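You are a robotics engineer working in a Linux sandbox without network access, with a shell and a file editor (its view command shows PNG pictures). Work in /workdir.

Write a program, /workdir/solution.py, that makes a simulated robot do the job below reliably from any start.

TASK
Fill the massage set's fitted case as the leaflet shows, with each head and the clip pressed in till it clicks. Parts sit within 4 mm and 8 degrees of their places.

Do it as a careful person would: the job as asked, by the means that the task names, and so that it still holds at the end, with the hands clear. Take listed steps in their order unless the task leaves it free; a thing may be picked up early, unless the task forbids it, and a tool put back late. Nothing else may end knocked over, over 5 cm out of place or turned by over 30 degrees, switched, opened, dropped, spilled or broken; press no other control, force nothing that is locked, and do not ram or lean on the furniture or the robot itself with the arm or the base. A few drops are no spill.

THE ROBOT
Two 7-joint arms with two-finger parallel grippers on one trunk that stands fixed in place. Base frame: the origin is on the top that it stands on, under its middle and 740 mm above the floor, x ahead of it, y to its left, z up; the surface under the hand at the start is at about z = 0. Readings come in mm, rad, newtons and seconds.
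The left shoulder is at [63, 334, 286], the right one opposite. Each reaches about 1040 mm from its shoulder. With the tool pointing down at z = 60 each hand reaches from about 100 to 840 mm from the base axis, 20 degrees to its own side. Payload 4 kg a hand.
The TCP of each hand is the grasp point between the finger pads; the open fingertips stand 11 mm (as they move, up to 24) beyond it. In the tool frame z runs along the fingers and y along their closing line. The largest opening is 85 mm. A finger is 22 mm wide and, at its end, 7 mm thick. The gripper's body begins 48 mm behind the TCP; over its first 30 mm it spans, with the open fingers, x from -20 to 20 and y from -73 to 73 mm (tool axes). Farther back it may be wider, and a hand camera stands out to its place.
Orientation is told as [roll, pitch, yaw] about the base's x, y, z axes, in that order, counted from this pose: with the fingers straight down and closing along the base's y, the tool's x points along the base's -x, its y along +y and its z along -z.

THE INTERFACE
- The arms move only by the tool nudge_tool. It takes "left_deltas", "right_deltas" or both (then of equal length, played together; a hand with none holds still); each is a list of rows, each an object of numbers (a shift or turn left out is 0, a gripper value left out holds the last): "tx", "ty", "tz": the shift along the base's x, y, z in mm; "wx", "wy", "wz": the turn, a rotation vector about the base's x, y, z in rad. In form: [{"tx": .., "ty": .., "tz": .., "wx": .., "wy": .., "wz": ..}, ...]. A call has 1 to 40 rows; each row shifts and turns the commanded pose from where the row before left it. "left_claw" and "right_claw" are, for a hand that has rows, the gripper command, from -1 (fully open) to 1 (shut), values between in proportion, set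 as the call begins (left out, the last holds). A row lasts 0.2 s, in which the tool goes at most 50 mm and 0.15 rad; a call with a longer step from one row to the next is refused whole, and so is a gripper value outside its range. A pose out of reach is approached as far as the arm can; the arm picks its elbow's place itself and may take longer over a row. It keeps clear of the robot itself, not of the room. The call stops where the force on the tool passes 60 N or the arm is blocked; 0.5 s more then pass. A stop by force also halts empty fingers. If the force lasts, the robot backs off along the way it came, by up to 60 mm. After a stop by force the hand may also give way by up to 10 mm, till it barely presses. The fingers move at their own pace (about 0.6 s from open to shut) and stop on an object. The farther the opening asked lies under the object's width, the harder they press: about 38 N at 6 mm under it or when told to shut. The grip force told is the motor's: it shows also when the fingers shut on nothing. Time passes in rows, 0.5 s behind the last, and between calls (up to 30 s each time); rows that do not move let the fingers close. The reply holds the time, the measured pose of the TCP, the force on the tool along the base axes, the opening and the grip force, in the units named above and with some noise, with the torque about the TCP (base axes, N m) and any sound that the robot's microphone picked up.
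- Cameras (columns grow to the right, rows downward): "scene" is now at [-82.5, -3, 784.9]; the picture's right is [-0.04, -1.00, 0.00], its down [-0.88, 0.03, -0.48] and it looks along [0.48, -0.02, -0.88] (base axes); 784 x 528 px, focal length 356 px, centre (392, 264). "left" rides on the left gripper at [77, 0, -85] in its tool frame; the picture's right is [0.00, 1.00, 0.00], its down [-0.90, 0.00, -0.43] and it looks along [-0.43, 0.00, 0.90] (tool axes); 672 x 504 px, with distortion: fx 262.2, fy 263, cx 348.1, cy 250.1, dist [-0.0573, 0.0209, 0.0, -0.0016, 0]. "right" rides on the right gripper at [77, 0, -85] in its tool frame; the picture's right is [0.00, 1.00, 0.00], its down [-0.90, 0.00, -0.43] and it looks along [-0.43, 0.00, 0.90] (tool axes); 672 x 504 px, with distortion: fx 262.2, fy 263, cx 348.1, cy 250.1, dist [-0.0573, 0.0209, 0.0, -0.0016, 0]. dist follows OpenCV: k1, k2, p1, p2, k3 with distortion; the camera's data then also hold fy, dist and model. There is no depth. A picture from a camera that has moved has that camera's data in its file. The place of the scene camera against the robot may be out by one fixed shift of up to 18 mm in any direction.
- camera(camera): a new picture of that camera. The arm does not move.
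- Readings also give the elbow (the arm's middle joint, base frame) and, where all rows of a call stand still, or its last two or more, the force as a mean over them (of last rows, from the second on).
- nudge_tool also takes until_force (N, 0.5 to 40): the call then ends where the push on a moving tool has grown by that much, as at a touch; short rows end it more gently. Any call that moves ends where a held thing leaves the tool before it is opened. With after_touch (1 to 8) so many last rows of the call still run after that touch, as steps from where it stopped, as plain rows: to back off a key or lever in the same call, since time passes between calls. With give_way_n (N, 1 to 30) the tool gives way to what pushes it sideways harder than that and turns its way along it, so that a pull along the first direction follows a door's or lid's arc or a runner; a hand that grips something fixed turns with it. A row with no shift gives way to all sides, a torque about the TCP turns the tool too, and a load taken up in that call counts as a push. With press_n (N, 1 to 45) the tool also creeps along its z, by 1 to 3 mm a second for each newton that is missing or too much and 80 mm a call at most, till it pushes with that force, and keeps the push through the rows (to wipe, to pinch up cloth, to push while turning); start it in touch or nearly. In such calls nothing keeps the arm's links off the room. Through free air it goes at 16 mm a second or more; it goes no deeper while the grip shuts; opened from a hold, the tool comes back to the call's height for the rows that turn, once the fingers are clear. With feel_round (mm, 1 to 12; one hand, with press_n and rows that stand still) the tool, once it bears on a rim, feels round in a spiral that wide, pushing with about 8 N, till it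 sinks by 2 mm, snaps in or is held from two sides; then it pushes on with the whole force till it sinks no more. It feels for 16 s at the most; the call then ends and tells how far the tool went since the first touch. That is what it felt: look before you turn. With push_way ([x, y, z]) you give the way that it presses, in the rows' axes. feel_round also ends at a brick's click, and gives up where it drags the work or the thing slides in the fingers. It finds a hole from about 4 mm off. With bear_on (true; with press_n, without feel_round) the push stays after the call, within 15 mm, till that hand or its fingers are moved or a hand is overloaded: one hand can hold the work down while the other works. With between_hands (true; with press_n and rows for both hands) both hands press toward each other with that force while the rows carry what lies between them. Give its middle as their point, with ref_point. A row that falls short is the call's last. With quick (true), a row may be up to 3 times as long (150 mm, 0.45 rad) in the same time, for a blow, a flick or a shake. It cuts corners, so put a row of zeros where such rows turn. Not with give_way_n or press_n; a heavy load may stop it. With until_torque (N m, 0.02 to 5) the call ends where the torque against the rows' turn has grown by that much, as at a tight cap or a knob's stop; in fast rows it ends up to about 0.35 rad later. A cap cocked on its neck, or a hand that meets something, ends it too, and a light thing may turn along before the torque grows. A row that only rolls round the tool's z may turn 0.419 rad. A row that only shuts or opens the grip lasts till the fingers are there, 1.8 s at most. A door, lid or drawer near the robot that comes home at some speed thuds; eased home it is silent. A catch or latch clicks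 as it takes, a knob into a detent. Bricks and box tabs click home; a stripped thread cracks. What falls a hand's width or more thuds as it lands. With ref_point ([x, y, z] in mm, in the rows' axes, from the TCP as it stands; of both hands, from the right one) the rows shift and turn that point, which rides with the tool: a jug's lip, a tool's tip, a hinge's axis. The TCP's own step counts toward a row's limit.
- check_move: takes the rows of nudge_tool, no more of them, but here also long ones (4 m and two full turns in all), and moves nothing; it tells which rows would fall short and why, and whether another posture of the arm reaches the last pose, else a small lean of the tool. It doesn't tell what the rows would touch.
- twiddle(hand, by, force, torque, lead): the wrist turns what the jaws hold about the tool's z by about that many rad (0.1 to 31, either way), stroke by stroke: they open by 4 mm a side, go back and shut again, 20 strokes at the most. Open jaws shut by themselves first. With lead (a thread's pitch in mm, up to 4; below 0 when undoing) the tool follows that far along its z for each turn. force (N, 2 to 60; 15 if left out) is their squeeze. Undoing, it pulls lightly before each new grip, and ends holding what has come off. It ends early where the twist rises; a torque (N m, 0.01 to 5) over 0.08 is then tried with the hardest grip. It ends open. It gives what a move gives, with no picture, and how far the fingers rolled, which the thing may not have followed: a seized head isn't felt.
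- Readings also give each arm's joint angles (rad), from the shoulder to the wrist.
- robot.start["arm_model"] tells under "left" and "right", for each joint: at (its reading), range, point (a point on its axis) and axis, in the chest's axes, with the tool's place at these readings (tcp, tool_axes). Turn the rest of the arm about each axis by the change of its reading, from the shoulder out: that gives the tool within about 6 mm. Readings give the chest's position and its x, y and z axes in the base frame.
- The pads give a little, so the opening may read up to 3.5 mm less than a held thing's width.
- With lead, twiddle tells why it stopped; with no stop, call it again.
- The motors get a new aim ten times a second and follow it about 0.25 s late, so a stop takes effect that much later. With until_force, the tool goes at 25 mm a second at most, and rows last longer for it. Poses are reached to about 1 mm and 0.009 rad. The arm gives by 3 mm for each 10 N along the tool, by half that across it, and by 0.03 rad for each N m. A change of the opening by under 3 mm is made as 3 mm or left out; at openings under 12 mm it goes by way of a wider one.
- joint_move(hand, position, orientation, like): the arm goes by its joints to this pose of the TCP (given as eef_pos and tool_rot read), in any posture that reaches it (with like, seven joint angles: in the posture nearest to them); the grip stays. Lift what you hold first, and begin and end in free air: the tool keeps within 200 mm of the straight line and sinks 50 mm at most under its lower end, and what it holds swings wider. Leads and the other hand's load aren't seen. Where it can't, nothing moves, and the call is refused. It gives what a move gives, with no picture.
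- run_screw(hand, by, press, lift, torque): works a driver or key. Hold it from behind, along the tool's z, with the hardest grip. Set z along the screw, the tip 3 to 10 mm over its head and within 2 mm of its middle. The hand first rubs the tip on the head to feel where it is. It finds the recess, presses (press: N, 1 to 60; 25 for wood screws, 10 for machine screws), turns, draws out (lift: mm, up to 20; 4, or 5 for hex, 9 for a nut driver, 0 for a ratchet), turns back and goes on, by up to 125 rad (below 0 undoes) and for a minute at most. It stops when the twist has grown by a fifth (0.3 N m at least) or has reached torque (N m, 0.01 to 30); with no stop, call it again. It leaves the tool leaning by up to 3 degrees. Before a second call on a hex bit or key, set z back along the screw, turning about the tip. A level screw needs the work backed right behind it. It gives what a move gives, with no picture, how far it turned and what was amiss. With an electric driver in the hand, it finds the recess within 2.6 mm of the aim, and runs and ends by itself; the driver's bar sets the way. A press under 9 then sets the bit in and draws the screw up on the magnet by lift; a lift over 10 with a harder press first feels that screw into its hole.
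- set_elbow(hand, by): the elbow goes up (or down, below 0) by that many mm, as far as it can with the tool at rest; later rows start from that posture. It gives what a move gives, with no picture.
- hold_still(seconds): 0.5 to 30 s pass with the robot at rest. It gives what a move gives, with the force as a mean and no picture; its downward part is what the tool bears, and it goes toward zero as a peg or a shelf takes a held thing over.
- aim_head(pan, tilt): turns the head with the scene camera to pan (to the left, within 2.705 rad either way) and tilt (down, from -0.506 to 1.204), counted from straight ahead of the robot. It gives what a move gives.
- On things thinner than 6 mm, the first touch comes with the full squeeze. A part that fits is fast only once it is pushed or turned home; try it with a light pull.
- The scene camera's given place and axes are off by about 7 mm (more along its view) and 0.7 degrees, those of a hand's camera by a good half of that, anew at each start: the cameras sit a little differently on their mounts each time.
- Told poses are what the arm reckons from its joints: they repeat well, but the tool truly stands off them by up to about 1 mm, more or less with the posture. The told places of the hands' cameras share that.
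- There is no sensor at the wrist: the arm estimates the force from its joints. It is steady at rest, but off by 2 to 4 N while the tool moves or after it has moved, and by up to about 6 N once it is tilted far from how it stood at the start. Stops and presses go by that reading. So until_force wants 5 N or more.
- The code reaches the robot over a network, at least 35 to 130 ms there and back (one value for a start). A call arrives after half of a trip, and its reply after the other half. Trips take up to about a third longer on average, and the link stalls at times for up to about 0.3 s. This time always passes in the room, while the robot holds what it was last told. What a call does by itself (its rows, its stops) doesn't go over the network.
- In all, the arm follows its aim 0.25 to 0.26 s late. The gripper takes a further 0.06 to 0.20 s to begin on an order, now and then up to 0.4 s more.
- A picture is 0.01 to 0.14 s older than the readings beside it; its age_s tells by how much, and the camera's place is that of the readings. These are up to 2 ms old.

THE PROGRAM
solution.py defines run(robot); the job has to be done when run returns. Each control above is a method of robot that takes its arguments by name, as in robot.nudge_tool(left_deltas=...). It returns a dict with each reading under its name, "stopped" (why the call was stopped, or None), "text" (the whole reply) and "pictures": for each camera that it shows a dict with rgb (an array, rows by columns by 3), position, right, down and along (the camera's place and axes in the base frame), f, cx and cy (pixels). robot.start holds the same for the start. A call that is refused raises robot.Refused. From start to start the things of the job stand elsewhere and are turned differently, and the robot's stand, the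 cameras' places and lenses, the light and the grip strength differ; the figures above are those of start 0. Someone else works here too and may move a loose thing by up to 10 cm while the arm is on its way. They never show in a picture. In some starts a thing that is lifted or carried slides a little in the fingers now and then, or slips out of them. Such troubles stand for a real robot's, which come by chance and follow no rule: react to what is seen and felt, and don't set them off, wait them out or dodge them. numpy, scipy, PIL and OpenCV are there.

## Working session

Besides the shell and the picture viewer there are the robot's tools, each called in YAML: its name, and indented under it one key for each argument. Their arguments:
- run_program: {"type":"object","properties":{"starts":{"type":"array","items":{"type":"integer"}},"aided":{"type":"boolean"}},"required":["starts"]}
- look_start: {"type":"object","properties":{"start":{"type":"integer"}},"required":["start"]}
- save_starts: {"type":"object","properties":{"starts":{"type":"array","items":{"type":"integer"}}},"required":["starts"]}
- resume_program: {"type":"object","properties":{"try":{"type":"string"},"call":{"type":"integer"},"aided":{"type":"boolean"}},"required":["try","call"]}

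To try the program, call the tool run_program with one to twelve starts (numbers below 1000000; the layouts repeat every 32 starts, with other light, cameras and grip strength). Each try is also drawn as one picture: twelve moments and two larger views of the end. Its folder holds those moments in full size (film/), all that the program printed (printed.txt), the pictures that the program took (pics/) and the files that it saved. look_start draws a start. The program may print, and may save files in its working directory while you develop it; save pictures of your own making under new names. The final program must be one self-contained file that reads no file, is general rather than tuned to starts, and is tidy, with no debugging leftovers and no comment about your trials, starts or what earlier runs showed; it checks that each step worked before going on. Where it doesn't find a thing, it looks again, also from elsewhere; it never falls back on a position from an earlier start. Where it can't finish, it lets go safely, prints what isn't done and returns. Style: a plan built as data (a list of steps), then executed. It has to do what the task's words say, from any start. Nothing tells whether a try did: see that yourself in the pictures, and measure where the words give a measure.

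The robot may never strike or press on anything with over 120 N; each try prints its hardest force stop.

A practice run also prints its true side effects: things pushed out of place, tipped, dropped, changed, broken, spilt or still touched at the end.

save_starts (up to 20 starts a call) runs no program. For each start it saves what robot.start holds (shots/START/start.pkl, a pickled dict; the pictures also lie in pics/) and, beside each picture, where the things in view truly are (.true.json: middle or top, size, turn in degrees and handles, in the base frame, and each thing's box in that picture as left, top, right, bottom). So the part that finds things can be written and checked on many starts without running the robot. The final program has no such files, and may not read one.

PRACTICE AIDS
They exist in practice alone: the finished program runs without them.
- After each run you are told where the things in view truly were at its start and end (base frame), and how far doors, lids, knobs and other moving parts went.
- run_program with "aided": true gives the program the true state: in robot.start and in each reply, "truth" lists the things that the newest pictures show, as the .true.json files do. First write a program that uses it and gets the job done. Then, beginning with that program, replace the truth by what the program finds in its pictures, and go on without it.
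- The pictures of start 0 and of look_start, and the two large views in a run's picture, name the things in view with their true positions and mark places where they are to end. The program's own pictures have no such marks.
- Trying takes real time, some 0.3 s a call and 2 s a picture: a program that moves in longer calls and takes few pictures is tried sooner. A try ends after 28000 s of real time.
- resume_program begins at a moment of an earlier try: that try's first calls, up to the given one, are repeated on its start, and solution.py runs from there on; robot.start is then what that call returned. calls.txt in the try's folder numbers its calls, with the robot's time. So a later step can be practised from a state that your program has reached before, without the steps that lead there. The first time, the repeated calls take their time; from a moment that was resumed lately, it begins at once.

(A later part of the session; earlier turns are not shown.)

View /workdir/tmp/a.png

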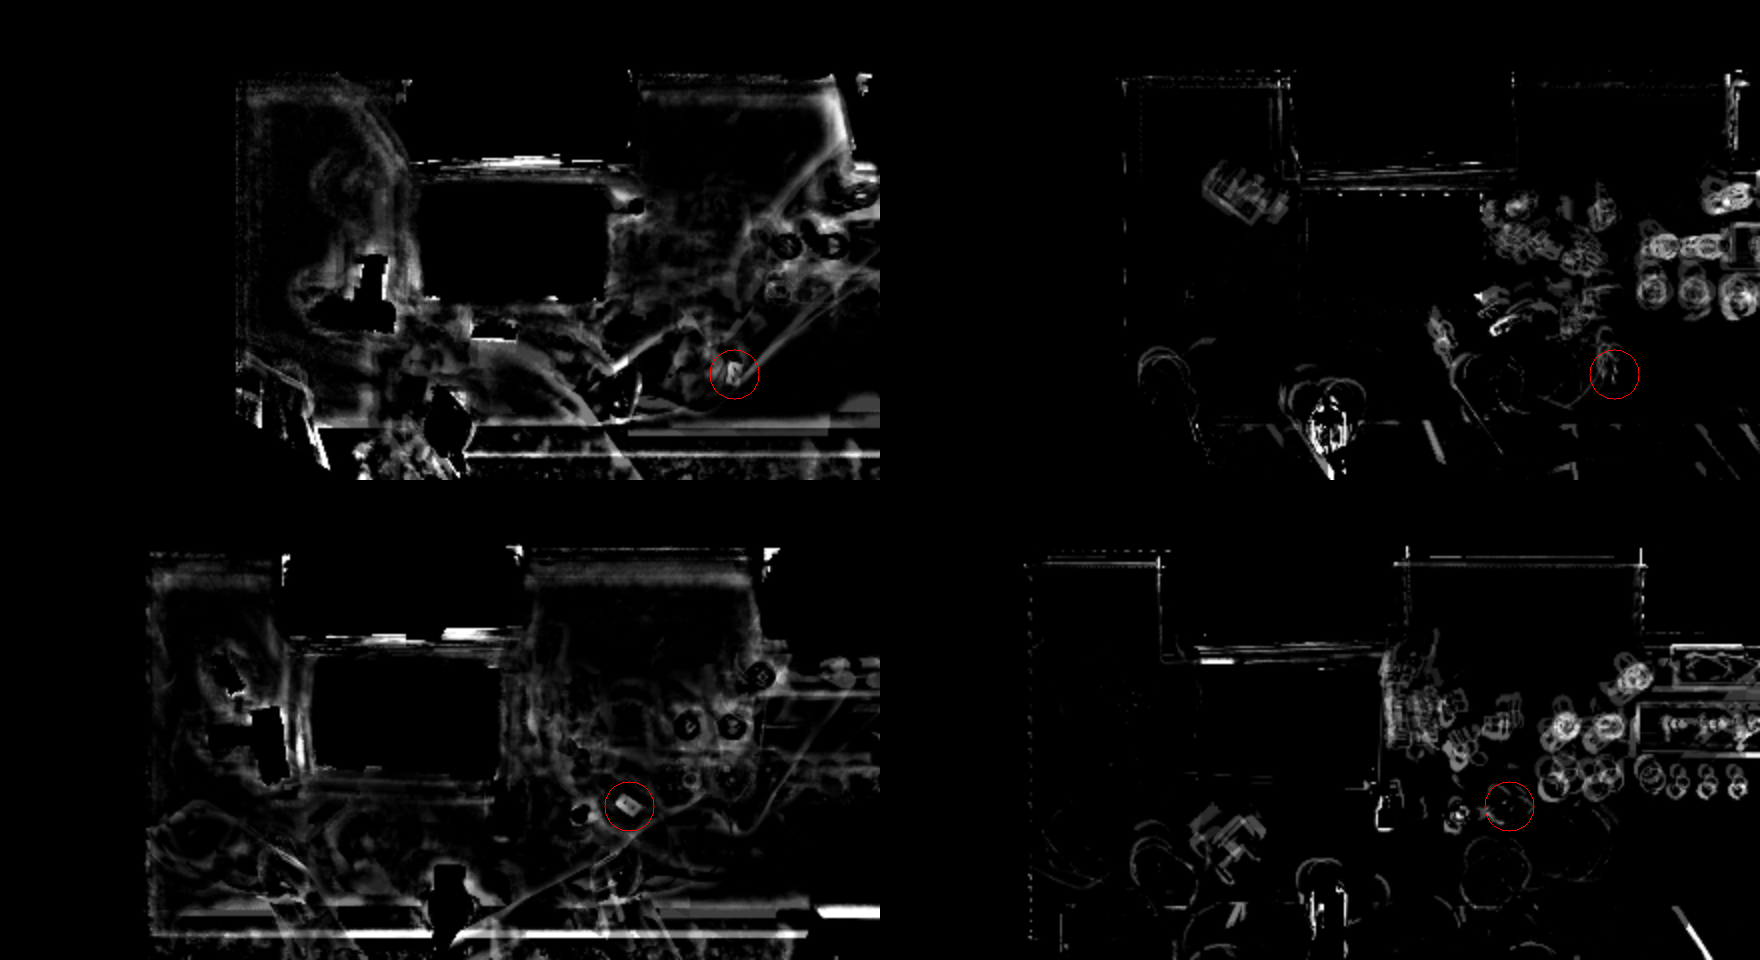

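```bash
cd /workdir && cat src/8_job.py
```

```text
# ---------------------------------------------------------------------------- the job

# How far a thing may be off, in mm along and in degrees about the axes.
IN_THE_HAND = np.array([1.5, 1, 1, 2, 3, 2])  # a held part, in the tool's axes
SLIPPED = np.array([8, 1.5, 8, 5, 25, 5])
SEEN_CLOSE = np.array([5, 5, 0.7, 0.15, 0.15, 2])  # the case, as one camera sees it
FALLEN = np.array([20, 20, 6, 10, 10, 20])  # a part that may lean on something
TOUCH, TAMP, PRESSES = 10, 18, (24, 30, 36)  # N
GIVE, SPLAY = 1.1, 0.24  # the most that the arm gives way upward (mm for each N), and the share of it outward
SEATED, ENTERED = 2.5, 9  # the heights over its seat up to which a part counts as right down, and as past the rim
TOLERANCE = 4
CLEAR = 200  # the height from which on a hand is out of the way
MOVES_PER_STEP = 30


class Job(Planner):
    def __init__(self, robot):
        super().__init__(robot)
        self.done = []
        self.taken = set()  # the parts that have been in a hand
        self.doubted = set()  # those that were looked for anew because no hand could get at them
        self.lost = {}  # where each missing part was last
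        self.stood_high = []  # a part's name for each time that it was not right down
        self.way_out = {}  # for a hand that is down among things, the free pose from which it went in

    # ------------------------------------------------------------------------ seeing

    def take_stock(self):
        views = self.survey()
        search = Search(views, self.scenery())
        for name in sorted(PARTS, key=lambda name: -PARTS[name].size):
            measure = partial(fit_part, others=search.others)
            worth, T = search.find(PARTS[name], PARTS[name].rests[:1], 0, measure, self.in_workplace)
            if worth:
                self.poses[name] = T
                if DARK in PARTS[name].colours:
                    search = Search(views, self.scenery() + self.parts())
        self.clutter = Search(views, self.scenery() + self.parts()).clutter()

    def lose(self, name, why):
        self.lost[name] = carry(self.poses.pop(name), PARTS[name].middle)
        raise Trouble(f"the {name} {why}")

    def search_for(self, name, views):
        """The part's likeliest pose on the table, on the foam, or half in or on the case; as in Search.find."""
        part, case = PARTS[name], CASE_BOX.moved(self.case)
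        known, darks = self.walls + self.leaflets + self.parts(), self.darks()
        strange = self.clutter if name in self.taken else []  # it stood there while the part was elsewhere
        measure = partial(fit_part, others=[*known, case], darks=darks, slack=FALLEN)
        above, beside = Search(views, known + darks * (DARK in part.colours)), Search(views, [*known, case])
        on_table = beside.find(part, part.rests, 0, measure,
                               lambda spot: self.in_workplace(spot) and clearance(spot[None], 0, strange) > 0)
        on_case = [above.find(part, part.rests, FOAM_TOP, measure, self.over_case),
                   above.find(part, part.rests, FLOOR + 4, measure, lambda spot: case.distance(spot) < part.size)]
        likely = 1 if name in self.taken else 0.5  # hardly anything but a drop gets a part onto the case
        return max(on_table, *[(worth * likely, T) for worth, T in on_case], key=lambda option: option[0])

    def find_again(self, name):
        """Looks for a missing part where it was and then all over, till it has been seen from close by."""
        part, spot, circled = PARTS[name], self.lost.get(name), []
        self.call("hold_still", seconds=1.5)
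        views = [self.look(camera) for camera in self.fixes]
        for k in range(6):
            if spot is None:
                views += self.look_over(views, self.table_points(), wanted=2 + k, most=5)
            else:
                close = []
                for arm in sorted(self.arms.values(), key=lambda arm: np.linalg.norm(arm.points[1] - spot)):
                    close += self.circle(arm, spot * (1, 1, 0), (170,), most=3 - len(close))
                views += close
                circled.append(spot)
            views.append(self.look("scene"))
            worth, T = self.search_for(name, views)
            spot = carry(T, part.middle) if worth else None
            if worth and any(np.hypot(*(spot - other)[:2]) < 90 for other in circled):
                if worth > 0.35 - 0.06 * k:  # the longer nothing better turns up, the less it takes
                    self.poses[name] = T
                    self.clutter = [b for b in self.clutter if np.hypot(*(b.frame[:2, 3] - spot[:2])) > part.size]
                    return
                spot = None
        raise DeadEnd(f"the {name} is not in sight")

    def refit(self, stroke, share):
        """Measures where the part lies, with the camera of the hand that is about to take it."""
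        name = stroke.load.name
        if self.is_in_place(name):  # its pocket holds it
            return self.poses[name]
        found = fit_part(PARTS[name], self.poses[name], [self.look(stroke.arm.side)], self.parts(but=name),
                         self.darks(but=name), reaches=(9, 7, 5, 3, 2, 2))
        if found.total < 20:  # too little of its outline could show; the grip will tell
            return self.poses[name]
        if not found.good(share, 15):
            self.failed.append(stroke)
            self.lose(name, "is not where it was")
        self.poses[name] = found.pose
        return found.pose

    def case_in(self, view, arm):
        """The case's pose as this view shows it. If it has been moved, all in it has moved along."""
        others = self.parts() + (arm.load.boxes(arm.tool) if arm.load else [])
        found = fit_case(self.case, [view], others, slack=SEEN_CLOSE)
        if found.total < 15:
            return self.case
        if found.share > 0.55 and apart(found.pose, self.case)[0] < 4:
            return found.pose
        self.withdraw(arm)
        case = self.find_case_anew([self.look("scene"), self.look(arm.side)])[0]
        for name in filter(self.is_in_place, self.poses):
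            self.poses[name] = case @ inverse(self.case) @ self.poses[name]
        self.case = case
        raise Trouble("the case is not where it was")

    def check_grip(self, arm):
        load = arm.load
        if load and arm.gap < load.width / 2:
            self.poses[load.name], arm.load = arm.tool @ load.pose, None
            place = self.place_of(load.name)
            if PARTS[load.name].tops and np.hypot(*(self.poses[load.name] - place)[:2, 3]) < 8:
                self.poses[load.name] = place
                raise Trouble(f"the {load.name} slipped out over its pocket")
            self.lose(load.name, "slipped out of the fingers")

    def check_load(self, arm, views):
        """Makes sure that the load is still held, and measures in the views how it sits in the hand."""
        self.check_grip(arm)
        T, frame = arm.tool @ arm.load.pose, arm.tool @ shift(z=10)
        measure = partial(fit_part, PARTS[arm.load.name], views=views, darks=self.darks(), frame=frame)
        best, refined = measure(T, reaches=()), measure(T, slack=IN_THE_HAND)
        if len(views) > 1 or refined.share > best.share + 0.05:
            best = refined
        if not best.good(0.55, 15):
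            guesses = [frame @ shift(z=z) @ turn("y", pitch) @ inverse(frame) @ T
                       for pitch, z in product(range(-45, 46, 15), (0, 6))]
            slipped = max((measure(guess, reaches=(14, 10, 7, 5, 3, 2, 2), slack=SLIPPED) for guess in guesses),
                          key=lambda found: found.share * found.count - sum(apart(found.pose, T)) / 2)
            if slipped.share > best.share + 0.12 and slipped.count > best.count:
                best = slipped
        arm.load.pose = inverse(arm.tool) @ best.pose

    def check_seat(self, name):
        """Feels with a fingertip whether a part that has been laid in is right down in its pocket."""
        for spot in PARTS[name].tops:
            if stroke := self.way_to_touch(name, spot):
                self.go_to_start(stroke)
                self.set_out(stroke, stroke.end)
                if not self.feel(stroke.arm, shift(z=-15) @ stroke.end):
                    self.lose(name, "is not in its pocket")
                if stroke.arm.tool[2, 3] - stroke.end[2, 3] > SEATED:
                    self.press(stroke.arm, TAMP, sink=8)
                high = stroke.arm.tool[2, 3] - stroke.end[2, 3]
                self.withdraw(stroke.arm)
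                if high > (SEATED if self.stood_high.count(name) < 2 else TOLERANCE):
                    self.stood_high.append(name)
                    self.poses[name] = shift(z=high * 0.6) @ self.poses[name]
                    raise Trouble(f"the {name} stands {high:.0f} mm too high")
                if high < -SEATED:
                    self.lose(name, "is not in its pocket")
        self.done.append(name)

    # ------------------------------------------------------------------------ handling

    def go_to_start(self, stroke):
        if not stroke.arm.load and abs(stroke.arm.gap - stroke.opening) > 3:
            self.set_fingers(stroke.arm, stroke.opening)
        with self.relying_on(stroke):
            self.travel(stroke.arm, stroke.postures[0], stroke.postures[1:])

    @contextmanager
    def relying_on(self, stroke):
        """Where the arms don't get to the stroke, another one is chosen next."""
        try:
            yield
        except Trouble:
            if not any(arm.load and arm.gap < arm.load.width / 2 for arm in self.arms.values()):
                self.failed.append(stroke)
            raise

    def give_up_on(self, stroke, why):
        self.failed.append(stroke)
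        raise Trouble(f"the {stroke.arm.side} hand {why} the {stroke.load.name}")

    def set_out(self, stroke, end):
        """Makes sure that the stroke's end is in reach, and notes the way back from it."""
        rows = rows_between(stroke.arm.aim, end, 25)
        if "fall short" in self.call("check_move", **{f"{stroke.arm.side}_deltas": rows})["text"]:
            self.give_up_on(stroke, "falls short with")
        self.way_out[stroke.arm.side] = stroke.start[:3, 3] - stroke.end[:3, 3] + end[:3, 3]

    def withdraw(self, arm):
        """Takes the hand back to the free place from which it went in."""
        if arm.side in self.way_out:
            way = self.way_out[arm.side] - arm.aim[:3, 3]
            self.slide(arm, pose(way / 4) @ arm.aim, step=8)
            self.slide(arm, pose(way * 3 / 4) @ arm.aim)
            del self.way_out[arm.side]

    def grip(self, stroke, end):
        """Shuts the fingers, with the tool about at `end`; that centres the part between them."""
        arm, load = stroke.arm, copy.copy(stroke.load)
        self.set_fingers(arm, 0)
        if not load.width - 5 < arm.gap < load.width + 3:
            self.set_fingers(arm, stroke.opening)
            self.give_up_on(stroke, "got no proper grip on")
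        load.pose = pose(carry(inverse(arm.tool), end[:3, 3]) * (1, 0, 1)) @ load.pose
        arm.load = load

    def let_go(self, stroke, T):
        """Opens the fingers and leaves the load at pose T."""
        self.set_fingers(stroke.arm, stroke.opening)
        self.poses[stroke.load.name], stroke.arm.load = T, None

    def pick(self, stroke):
        arm, name, planned = stroke.arm, stroke.load.name, self.poses[stroke.load.name]
        self.go_to_start(stroke)
        end = self.refit(stroke, 0.55) @ inverse(planned) @ stroke.end
        if not within(end, stroke.end, 5, 6):
            return
        end[2, 3] = stroke.end[2, 3]
        self.set_out(stroke, end)
        self.feel(arm, end)
        if not within(self.refit(stroke, 0.35) @ inverse(planned) @ stroke.end, end, 9, 8):
            raise Trouble(f"the {name} has moved")
        if not within(arm.tool, end, 3, 3):
            self.give_up_on(stroke, "met something on its way to")
        self.grip(stroke, end)
        del self.poses[name]
        self.taken.add(name)
        self.withdraw(arm)

    def hand_over(self, giving, taking):
        giver, taker = giving.arm, taking.arm
        offset = inverse(giving.end @ giver.load.pose) @ taking.end
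        if abs(taker.gap - taking.opening) > 3:
            self.set_fingers(taker, taking.opening)
        with self.relying_on(taking):
            self.travel(giver, giving.postures[1])
            self.travel(taker, taking.postures[0], meeting=True)
        self.check_load(giver, [self.look(taker.side), self.look(giver.side)])
        end = giver.tool @ giver.load.pose @ offset
        if not within(end, taking.end, 8, 8):
            return
        self.set_out(taking, end)
        self.slide(taker, end @ shift(z=-40))
        self.feel(taker, end)
        self.check_grip(giver)
        if not within(taker.tool, end, 3, 3):
            self.give_up_on(taking, "met something on its way to")
        self.grip(taking, end)
        del self.way_out[taker.side]
        self.set_fingers(giver, giving.opening)
        giver.load, self.way_out[giver.side] = None, giving.start[:3, 3]
        self.withdraw(giver)
        self.check_load(taker, [self.look(taker.side), self.look(giver.side)])

    def set_down(self, stroke):
        arm, name, T = stroke.arm, stroke.load.name, stroke.end @ stroke.load.pose
        self.go_to_start(stroke)
        self.check_load(arm, [self.look(arm.side)])
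        end = T @ inverse(arm.load.pose)
        if not within(end, stroke.end, 8, 8):
            return
        self.set_out(stroke, end)
        self.feel(arm, shift(z=-8) @ end)
        self.check_grip(arm)
        self.let_go(stroke, shift(z=-carry(T, PARTS[name].cloud)[:, 2].min()) @ T)
        self.withdraw(arm)
        if all(angle_between(T[2, :3], rest[2, :3]) > 5 for rest in PARTS[name].rests):
            self.lose(name, "could not be laid flat")

    def rake(self, stroke, sweep):
        """Pushes a part that no hand can get hold of out into the open."""
        arm, name = stroke.arm, stroke.load.name
        self.go_to_start(stroke)
        self.set_out(stroke, stroke.end)
        if self.feel(arm, stroke.end):
            self.give_up_on(stroke, "met something beside")
        self.feel(arm, pose(sweep) @ stroke.end)
        self.withdraw(arm)
        self.poses[name] = pose(sweep) @ self.poses[name]
        self.lose(name, "has been pushed out of its corner")

    def miss(self, stroke, why):
        """Notes that the load, as it is held now, did not go in by that stroke."""
        self.check_grip(stroke.arm)
        stroke.arm.load.misses += (stroke.end,)
        raise Trouble(f"the {stroke.load.name} {why}")

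    def line_up(self, stroke, place):
        """Brings the load just over its place, steering by the hand's camera; tells whether it got there."""
        arm, above = stroke.arm, shift(z=FOAM_TOP + 5 - FLOOR)
        view = self.look(arm.side)
        self.check_load(arm, [view])
        end = self.case_in(view, arm) @ place @ inverse(arm.load.pose)
        if not within(end, stroke.end, 8, 8):
            return False
        self.set_out(stroke, end)
        self.slide(arm, shift(z=85) @ end)
        if self.feel(arm, above @ end):
            self.miss(stroke, "met something on its way in")
        for _ in range(3):
            wanted = above @ self.case_in(self.look(arm.side), arm) @ place @ inverse(arm.load.pose)
            close = within(wanted @ arm.load.pose, arm.tool @ arm.load.pose, 1, 1)
            self.slide(arm, wanted @ inverse(arm.tool) @ arm.aim)
            if close:
                break
        return True

    def height(self, arm):
        """How much farther the load can be lowered into its pocket."""
        self.check_grip(arm)
        return min((arm.tool @ arm.load.pose)[2, 3] - FLOOR, lowest(arm.tool, arm.gap) - FOAM_TOP)

    def lower_in(self, stroke, snug):
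        """Lowers the load into its pocket; where it stops too high, the hand feels round for the opening."""
        arm = stroke.arm
        allowed = ENTERED if snug else 0 if stroke.load.name in self.stood_high else SEATED
        self.feel(arm, shift(z=-self.height(arm) - 12) @ arm.aim, force=TOUCH, step=3)
        if self.height(arm) > allowed and not self.clicked:
            start = arm.aim
            self.nudge(arm, [{}] * 2, press_n=TOUCH, feel_round=4, push_way=[0, 0, -1])
            arm.aim, way = arm.tool, (arm.tool - start)[:3, 3]
            if snug and self.height(arm) < ENTERED and np.hypot(*way[:2]) > 2.5:  # it would lean in its hole
                self.feel(arm, pose(np.r_[1.5 * unit(way[:2]), way[2]]) @ start)
        if self.height(arm) > ENTERED and not self.clicked:
            self.miss(stroke, "stays on the rim")

    def press(self, arm, force, sink):
        """Pushes straight down on something that may sink by that much, and eases off again."""
        start, inward = arm.aim, unit((arm.points[1] - arm.aim[:3, 3]) * (1, 1, 0))
        self.feel(arm, pose(force * GIVE * (SPLAY * inward - UP) - sink * UP) @ start, force=force, step=2)
        eased = shift(z=arm.tool[2, 3] - start[2, 3]) @ start
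        self.nudge(arm, rows_between(arm.aim, eased, 8))
        arm.aim = eased

    def press_home(self, stroke):
        """Presses ever harder till the load clicks, lifting it a little between the tries."""
        arm = stroke.arm
        for force in PRESSES:
            self.press(arm, force, sink=max(self.height(arm), 2))
            if self.clicked:
                return
            self.feel(arm, shift(z=3) @ arm.aim)
        self.miss(stroke, "does not click")

    def put_in(self, action, stroke):
        name, place = stroke.load.name, inverse(self.case) @ stroke.end @ stroke.load.pose
        self.go_to_start(stroke)
        if not self.line_up(stroke, place):
            return
        self.clicked = False
        self.lower_in(stroke, snug=action == "press")
        if action == "press":
            self.press_home(stroke)
        self.let_go(stroke, self.place_of(name))
        if self.clicked and action == "press":
            self.done.append(name)
        self.withdraw(stroke.arm)

    # ------------------------------------------------------------------------ the steps

    def advance(self, action, name):
        """Takes the part one move nearer to its place."""
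        for arm in self.arms.values():
            self.withdraw(arm)
            self.check_grip(arm)
        arm = next((arm for arm in self.arms.values() if arm.load), None)
        holding = arm and arm.load.name == name
        if arm is None and name not in self.poses:
            self.find_again(name)
        elif arm is None and action == "lay" and within(self.poses[name], self.place_of(name), 1, 1):
            self.check_seat(name)
        elif arm is None and (stroke := self.way_to_take(name, self.poses[name])):
            self.pick(stroke)
        elif holding and (stroke := self.way_in(arm, arm.load)):
            self.put_in(action, stroke)
        elif holding and (strokes := self.way_across(arm, arm.load)):
            self.hand_over(*strokes)
        elif arm and (stroke := self.way_to_set_down(arm, arm.load)):
            self.set_down(stroke)
        elif self.failed:
            self.failed.clear()
        elif arm is None and name not in self.doubted:
            self.doubted.add(name)
            self.lose(name, "can't be taken from where it seems to lie")
        elif arm is None and (stroke := self.way_to_make_room(name)):
            self.pick(stroke)
        elif arm is None and (raking := self.way_to_rake(name)):
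            self.rake(*raking)
        else:
            raise DeadEnd(f"there is no way on for the {name}")

    def carry_out(self, action, name):
        self.failed.clear()
        for _ in range(MOVES_PER_STEP):
            try:
                self.advance(action, name)
            except Trouble as trouble:
                print(f"{name}: {trouble}")
            if name in self.done:
                return
        raise DeadEnd(f"the {name} did not go in")

    def stand_down(self):
        """Lays down whatever is still held and takes the hands clear."""
        for arm, _ in product(self.arms.values(), range(4)):
            try:
                self.withdraw(arm)
                self.check_grip(arm)
                if arm.load:
                    self.set_down(self.way_to_set_down(arm, arm.load) or self.way_straight_down(arm))
                elif arm.tool[2, 3] < CLEAR:
                    self.park(arm, [])
            except Trouble as trouble:
                print(trouble)


def run(robot):
    job = Job(robot)
    try:
        job.take_stock()
        for action, name in PLAN:
            job.carry_out(action, name)
    except (Trouble, DeadEnd) as reason:
        print(f"Stopping: {reason}.")
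    job.stand_down()
    missing = [name for _, name in PLAN if name not in job.done]
    print(f"Not in the case: {', '.join(missing)}." if missing else "The case is filled.")
```

```bash
cd /workdir && cat src/7_ways.py && cat src/1_geometry.py
```

```text
# ---------------------------------------------------------------------------- ways to take and to put

UP = np.array([0.0, 0, 1])
DETOUR = 12  # the cost of laying a part down on its way
LAST_DROP = 6  # how far a held part may have to fall where the fingertips come down first
MISSES_PER_HOLD = 3  # after so many the part is laid down and taken anew
PITCHES = np.linspace(-45, 45, 13)  # how a hand may lean about its fingers' closing line
RAKE = 55  # how far a fingertip goes to push a part out of a corner


@dataclass
class Stroke:
    """A straight move of an arm from a free pose to one where it takes or leaves a load."""
    arm: Arm
    load: Load
    start: np.ndarray
    end: np.ndarray
    postures: np.ndarray  # at the start and at the end
    opening: float
    cost: float


def lowest(tool, gap):
    return carry(tool, hand_skin(round(gap)))[:, 2].min()


def hold(grip, T, way, flip=1, pitch=0, roll=0):
    """The tool's pose for a grip on a part at T, with the fingers pointing about that way."""
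    across = flip * T[:3, :3] @ grip.across
    way = unit(way - (way @ across) * across)
    frame = pose(carry(T, grip.at), np.column_stack([np.cross(across, way), across, way]))
    return frame @ turn("x", roll) @ turn("y", pitch) @ shift(z=grip.depth - tip_reach(grip.width))


def holds(name, T, level):
    """The ways to hold a part that lies at T, as (awkwardness, tool, load), the plainest first."""
    part, found = PARTS[name], []
    on_end = abs(T[2, 2]) > 0.9
    grips = part.side_grips if T[2, 2] < 0.9 and part.side_grips else part.top_grips
    for P, grip in product(part.alike(T) if on_end else [T], grips):
        if abs(P[2, :3] @ grip.across) > 0.45:
            continue
        flips = (1,) if on_end and part.turns != 1 else (1, -1)
        for flip, pitch, roll in product(flips, PITCHES, range(-30, 31, 15) if grip.rolls else [0]):
            tool = hold(grip, P, -UP, flip, pitch, roll)
            back = max(level + 2 - min(lowest(tool, grip.width), lowest(tool, grip.width + 14)), 0) / -tool[2, 2]
            if back < grip.depth - 1.5:
                tool = tool @ shift(z=-back)
                awkwardness = grip.cost + abs(pitch) / 10 + abs(roll) / 6
                found.append((awkwardness, tool, Load(name, inverse(tool) @ P, grip.width)))
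    return sorted(found, key=lambda option: option[0])


def second_holds(load):
    """The holds from above that the other hand can take on a held part, as (cost, its tool, its load).

    The other tool's pose is given in the frame of the first one.
    """
    part, found = PARTS[load.name], []
    giver = hand_boxes(round(load.width + 10))
    for P, grip in product(part.alike(load.pose), part.top_grips):
        tool = hold(grip, P, -P[:3, 2])
        room = hand_room([tool @ shift(z=-back) for back in (0, 20, 40)], grip.width + 14, giver).min()
        if room > 2 and 50 < angle_between(tool[:3, 2], UP) < 150:
            crossed = grip.cost + 2 * abs(tool[1, 1])
            found.append((max(8 - room, 0) / 2 + crossed, tool, Load(load.name, inverse(tool) @ P, grip.width)))
    return sorted(found, key=lambda option: option[0])


class Planner(Cell):
    """Works out how a part gets from where it lies into its place."""

    def stroke(self, arm, end, load, backs, solids, spares=(20, 13, 8)):
        """A clear stroke to the pose `end`, from the first of the offsets `backs` that allows one."""
        spares = [spare for spare in spares if load.width + spare <= OPEN]
        for back, spare in product(backs, spares):
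            tools = [pose(share * back) @ end for share in (0, 0.12, 0.25, 0.5, 0.75, 1)]
            room = hand_room(tools, load.width + spare, solids).min()
            if room < (5 if spare > spares[-1] else 2):
                continue
            found = self.easiest(arm, end, solids + [TABLE], 8)
            if found is None:
                return None
            joints, there = arm.solve(tools[-1], found[1][None])
            if there[0] and arm.leeway(joints[0]) > 0.06 and arm.room(joints, solids)[0] > 8:
                cost = found[0] + max(12 - room, 0) / 4 + (spares[0] - spare) / 10
                cost += 4 * max(0.3 - arm.leeway(joints[0]), 0) + (back is not backs[0])
                return Stroke(arm, load, tools[-1], end, np.array([joints[0], found[1]]), load.width + spare, cost)
        return None

    def beside(self, name, level):
        """The solids that a hand has to keep clear of over a surface at that level."""
        return [*STAND, *self.walls, *self.leaflets, *self.clutter, *self.parts(but=name),
                *([] if level else [CASE_BOX.moved(self.case)])]

    def way_down(self, arm, load, T, level):
        """The stroke that takes or leaves the load at pose T, on a surface at that level; or None."""
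        end = T @ inverse(load.pose)
        short = max(level + 1 - lowest(end, load.width), 0)
        if short > (LAST_DROP if load is arm.load else 0) or end[2, 2] > -0.55:
            return None
        end, up = shift(z=short) @ end, unit(UP - end[2, 1] * end[:3, 1])
        return self.stroke(arm, end, load, [100 * up, -100 * end[:3, 2], 60 * up], self.beside(load.name, level))

    def way_in(self, arm, load):
        """The stroke that puts the load in its place; or None."""
        if len(load.misses) >= MISSES_PER_HOLD:
            return None
        strokes = []
        for T in PARTS[load.name].alike(self.place_of(load.name)):
            end = T @ inverse(load.pose)
            if (lowest(end, load.width) > FOAM_TOP - (LAST_DROP if load is arm.load else 2.5) and end[2, 2] < -0.8
                    and not any(within(end, missed, 12, 10) for missed in load.misses)):
                strokes.append(self.stroke(arm, end, load, [95 * UP], self.beside(load.name, FOAM_TOP), (12, 8)))
        return self.cheapest(strokes)

    def onward(self, arm, load):
        """The cost of getting a held part into its place without laying it down; inf if it can't be done."""
        stroke = self.way_in(arm, load)
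        if stroke:
            return stroke.cost
        for cost, _, second in second_holds(load)[:1]:
            stroke = self.way_in(self.other(arm), second)
            if stroke:
                return cost + stroke.cost
        return np.inf

    def way_to_take(self, name, T, most=np.inf):
        """The best stroke for taking the part from T, of a cost below `most`; or None.

        One that needs the part laid down again on the way counts as costly.
        """
        level = RIM * self.over_case(carry(T, PARTS[name].middle))
        own = [b.moved(T) for b in PARTS[name].boxes]
        best = None
        for awkwardness, tool, load in holds(name, T, level):
            if awkwardness >= most:
                break
            if hand_room([tool], min(load.width + 20, OPEN), own)[0] < 1:
                continue
            for arm in self.arms.values():
                stroke = self.way_down(arm, load, tool @ load.pose, level)
                if stroke and awkwardness + stroke.cost < most and not self.has_failed(stroke):
                    stroke.cost += awkwardness + min(self.onward(arm, load), DETOUR)
                    if stroke.cost < most:
                        best, most = stroke, stroke.cost
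        return best

    def way_to_touch(self, name, spot):
        """The stroke that sets shut fingers on that spot of a part that is in its place; or None."""
        T, solids = self.place_of(name), self.beside(name, FOAM_TOP)
        ends = [hold(Grip(spot, (0, 1, 0), 0, 0), T, -UP, flip) for flip in (1, -1)]
        strokes = [self.stroke(arm, end, Load(name, inverse(end) @ T, 0), [50 * UP], solids, (0,))
                   for arm, end in product(self.arms.values(), ends)]
        return self.cheapest(strokes)

    def cheapest(self, strokes):
        strokes = [stroke for stroke in strokes if stroke and not self.has_failed(stroke)]
        return min(strokes, key=lambda stroke: stroke.cost, default=None)

    def has_failed(self, stroke):
        return any(other.arm is stroke.arm and within(other.end, stroke.end, 12, 10) for other in self.failed)

    def way_across(self, giver, load):
        """The strokes of both arms for passing the load to the other hand in the air; or None."""
        taker, solids = self.other(giver), self.solids(but=load.name)
        best, most = None, np.inf
        for cost, tool, second in second_holds(load)[:4]:
            if not self.way_in(taker, second):
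                continue
            middle = carry(load.pose, PARTS[load.name].middle)
            down, over = unit(UP + tool[:3, 2]), unit(UP - tool[:3, 2]) * taker.sign
            meeting = pose(middle, np.column_stack([np.cross(over, -down), over, -down]))
            for x, y, z, yaw in product((370, 310, 430), (0, 90, -90), (160, 220), (0, 25, -25)):
                detour = cost + abs(x - 370) / 100 + abs(y) / 150 + (z - 160) / 50 + abs(yaw) / 40
                end = shift(x, y, z) @ turn("z", yaw) @ inverse(meeting)
                if detour + 0.5 >= most or hand_room([end], load.width + 22, solids, load)[0] < 25:
                    continue
                giving = self.stroke(giver, end, load, [-55 * end[:3, 2]], solids, (22,))
                taking = giving and self.stroke(taker, end @ tool, second, [-60 * (end @ tool)[:3, 2]], solids, (14,))
                if (taking and detour + giving.cost + taking.cost < most and not self.has_failed(taking)
                        and taker.room(taking.postures, giver.boxes(giving.postures[1], load.width)).min() > 15):
                    best, most = (giving, taking), detour + giving.cost + taking.cost
        return best

    def ways_to_set_down(self, arm, load, rests):
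        """Strokes that lay the load on a free spot in one of those ways, the handiest first, with its poses."""
        part, solids = PARTS[load.name], self.beside(load.name, 0)
        spots = np.array(list(product(range(120, 620, 25), range(-560, 600, 25), [20])), float)
        room = clearance(spots[:, None], part.size - 10, solids)
        costs = np.hypot(spots[:, 0] - 300, spots[:, 1]) / 150 + (40 - room) / 8 + 100 * (room < 15)
        for _ in range(25):
            spot = spots[costs.argmin()]
            if costs.min() > 100:
                break
            costs[np.linalg.norm(spots - spot, axis=1) < 60] = np.inf
            options = []
            for rest, yaw in product(rests, range(0, 360, 30)):
                T = part.resting(spot, yaw, rest)
                stroke = self.way_down(arm, load, T, 0)
                if stroke and clearance(carry(T, part.skin), 0, solids) > 15 and not self.has_failed(stroke):
                    options.append((stroke, T))
            yield from sorted(options, key=lambda option: option[0].cost)[:5]

    def way_to_set_down(self, arm, load):
        """The stroke that lays the load down so that it gets on directly from there, or else as it hangs."""
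        part = PARTS[load.name]
        for stroke, T in self.ways_to_set_down(arm, load, part.rests):
            if self.way_to_take(load.name, T, most=DETOUR):
                return stroke
        hanging = [pose(axes=(turn("y", pitch) @ DOWN @ load.pose)[:3, :3]) for pitch in PITCHES]
        for rest in sorted(hanging, key=lambda rest: carry(part.resting((0, 0), 0, rest), part.middle)[2]):
            for stroke, _ in self.ways_to_set_down(arm, load, [rest]):
                return stroke
        return None

    def way_to_make_room(self, name):
        """The stroke that takes away a loose part from close beside this one; or None."""
        skin = carry(self.poses[name], PARTS[name].skin)
        gaps = {other: clearance(skin, 0, [b.moved(T) for b in PARTS[other].boxes])
                for other, T in self.poses.items() if other != name and not self.is_in_place(other)}
        for other in sorted(gaps, key=gaps.get):
            if gaps[other] < 35 and (stroke := self.way_to_take(other, self.poses[other])):
                return stroke
        return None

    def way_to_rake(self, name):
        """The stroke that sets shut fingers down behind a cornered part, and the shift that frees it; or None."""
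        part, T = PARTS[name], self.poses[name]
        middle, shares = carry(T, part.middle), np.linspace(0, 1, 5)
        level = RIM * self.over_case(middle)
        solids, own = self.beside(name, level), [b.moved(T) for b in part.boxes]
        sweeps = [RAKE * turn("z", bearing)[:3, 0] for bearing in range(0, 360, 20)]
        rooms = [clearance(carry(T, part.skin) + shares[:, None, None] * sweep, 0, solids) for sweep in sweeps]
        for sweep, room in sorted(zip(sweeps, rooms), key=lambda option: -option[1].sum()):
            if (room.min() < min(room[0] - 1, 3) or self.over_case(middle + sweep) != bool(level)
                    or not self.way_to_take(name, pose(sweep) @ T)):
                continue
            strokes = []
            for yaw, pitch in product(range(0, 360, 30), (0, -20, 20, 40)):
                tool = pose(middle) @ turn("z", yaw) @ DOWN @ turn("y", pitch) @ shift(z=-tip_reach(0))
                tool = shift(z=level + 4 - lowest(tool, 0)) @ tool
                tools = [pose(-back * unit(sweep)) @ tool for back in range(0, 120, 5)]
                gaps = hand_room(tools, 0, own)
                end = tools[np.argmax((gaps > 3) & (np.minimum.accumulate(gaps) < -3))]
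                if gaps.min() < -3 and hand_room([pose(s * sweep) @ end for s in shares], 0, solids).min() > 3:
                    strokes += [self.stroke(arm, end, Load(name, inverse(end) @ T, 0), [80 * UP], solids + own, (0,))
                                for arm in self.arms.values()]
            if stroke := self.cheapest(strokes):
                return stroke, sweep
        return None

    def way_straight_down(self, arm):
        """The stroke that lowers the load onto whatever lies under it."""
        end = shift(z=-carry(arm.tool @ arm.load.pose, PARTS[arm.load.name].cloud)[:, 2].min()) @ arm.tool
        return Stroke(arm, arm.load, arm.tool, end, np.array([arm.joints] * 2), min(arm.load.width + 15, OPEN), 0)


"""Fills the massage set's fitted case in the leaflet's order.

Parts and case are found by fitting 3D models to the camera pictures. The gun, battery, charger
and bottle are laid in from above. The heads and the clip lie on their sides: one hand lifts them
and passes them to the other, which holds them upright and presses them in till they click.
Lengths are in mm; poses are 4 x 4 matrices in the base frame unless named otherwise.
"""
import copy
import heapq
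from contextlib import contextmanager, suppress
from dataclasses import dataclass, field
from functools import lru_cache, partial
from itertools import product

import cv2
import numpy as np
from scipy.linalg import block_diag
from scipy.spatial.transform import Rotation

# The leaflet's steps; the heads of one step, and the last two parts, may come in any order.
PLAN = [
    ("lay", "gun"),
    ("press", "clip"),
    ("press", "ball"), ("press", "flat"), ("press", "bullet"), ("press", "fork"),
    ("press", "cushion"), ("press", "wedge"), ("press", "dome"),
    ("lay", "battery"),
    ("lay", "charger"), ("lay", "bottle"),
]


class Trouble(Exception):
    """A move did not go as planned; the step goes on from the new state."""


class DeadEnd(Exception):
    """A step can't be finished."""


# ---------------------------------------------------------------------------- geometry

def pose(position=(0, 0, 0), axes=np.eye(3)):
    T = np.eye(4)
    T[:3, :3], T[:3, 3] = axes, position
    return T


def shift(x=0.0, y=0.0, z=0.0):
    return pose((x, y, z))


def turn(axis, degrees):
    return pose(axes=Rotation.from_euler(axis, degrees, degrees=True).as_matrix())


def twist(vector):
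    """The pose that shifts by vector[:3] and turns by the rotation vector vector[3:]."""
    return pose(vector[:3], Rotation.from_rotvec(vector[3:]).as_matrix())


def untwist(T):
    return np.r_[T[:3, 3], Rotation.from_matrix(T[:3, :3]).as_rotvec()]


def inverse(T):
    return pose(-T[:3, :3].T @ T[:3, 3], T[:3, :3].T)


def carry(T, points):
    return np.asarray(points, float) @ T[:3, :3].T + T[:3, 3]


def unit(v):
    return v / np.maximum(np.linalg.norm(v, axis=-1, keepdims=True), 1e-9)


def squared_up(axes):
    u, _, v = np.linalg.svd(np.asarray(axes, float))
    return u @ v


def apart(A, B):
    """Distance (mm) and angle (degrees) between two poses."""
    d = untwist(inverse(A) @ B)
    return np.linalg.norm(d[:3]), np.degrees(np.linalg.norm(d[3:]))


def within(A, B, distance, angle):
    return np.less(apart(A, B), (distance, angle)).all()


def angle_between(a, b):
    return np.degrees(np.arccos(np.clip(unit(a) @ unit(b), -1, 1)))


def yaw_of(T):
    return np.degrees(np.arctan2(T[1, 0], T[0, 0]))


def levelled(T):
    """The pose set down flat on the table."""
    return shift(T[0, 3], T[1, 3]) @ turn("z", yaw_of(T))


@dataclass
class Box:
    """A box about the origin of its frame, grown by a radius."""
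    frame: np.ndarray
    half: np.ndarray
    radius: float = 0.0

    def moved(self, T):
        return Box(T @ self.frame, self.half, self.radius)

    def distance(self, points):
        beyond = np.abs((points - self.frame[:3, 3]) @ self.frame[:3, :3]) - self.half
        x, y, z = np.moveaxis(beyond, -1, 0)
        outside = np.sqrt(np.maximum(x, 0) ** 2 + np.maximum(y, 0) ** 2 + np.maximum(z, 0) ** 2)
        return outside + np.minimum(np.maximum(np.maximum(x, y), z), 0) - self.radius

    def hides(self, eye, points, grow):
        """Which of the points lie behind the box, seen from the eye."""
        start = (eye - self.frame[:3, 3]) @ self.frame[:3, :3]
        way = (points - eye) @ self.frame[:3, :3] + 1e-9
        half = self.half + self.radius + grow
        a, b = ((-half - start) / way).T, ((half - start) / way).T
        enter, leave = np.maximum.reduce(np.minimum(a, b)), np.minimum.reduce(np.maximum(a, b))
        return (enter < leave) & (enter > 0) & (enter < 1 - 2 * grow / np.linalg.norm(way, axis=-1))

    def skin(self, pitch):
        """Points spread over the surface."""
        half = self.half + self.radius
        ticks = [np.linspace(-h, h, int(np.ceil(2 * h / pitch)) + 1) for h in half]
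        grid = np.stack(np.meshgrid(*ticks), -1).reshape(-1, 3)
        return carry(self.frame, grid[(np.abs(grid) > half - 1e-6).any(1)])


def box(x, y, z, radius=0.0):
    low, high = np.sort(np.array([x, y, z], float)).T
    return Box(pose((low + high) / 2), (high - low) / 2, radius)


def capsule(a, b, radius):
    a, b = np.asarray(a, float), np.asarray(b, float)
    axes = Rotation.align_vectors([b - a], [[0, 0, 1]])[0].as_matrix()
    return Box(pose((a + b) / 2, axes), np.array([0, 0, np.linalg.norm(b - a) / 2]), radius)


def clearance(points, radii, boxes):
    """The least distance from the balls (..., n, 3) to any of the boxes, per set of balls."""
    least = np.full(points.shape[:-2], 40.0)
    flat, reach = points.reshape(-1, 3), np.max(radii) + 40
    low, high = flat.min(0) - reach, flat.max(0) + reach
    for b in boxes:
        extent = np.abs(b.frame[:3, :3]) @ b.half + b.radius
        if (b.frame[:3, 3] + extent > low).all() and (b.frame[:3, 3] - extent < high).all():
            least = np.minimum(least, (b.distance(points) - radii).min(-1))
    return least
```

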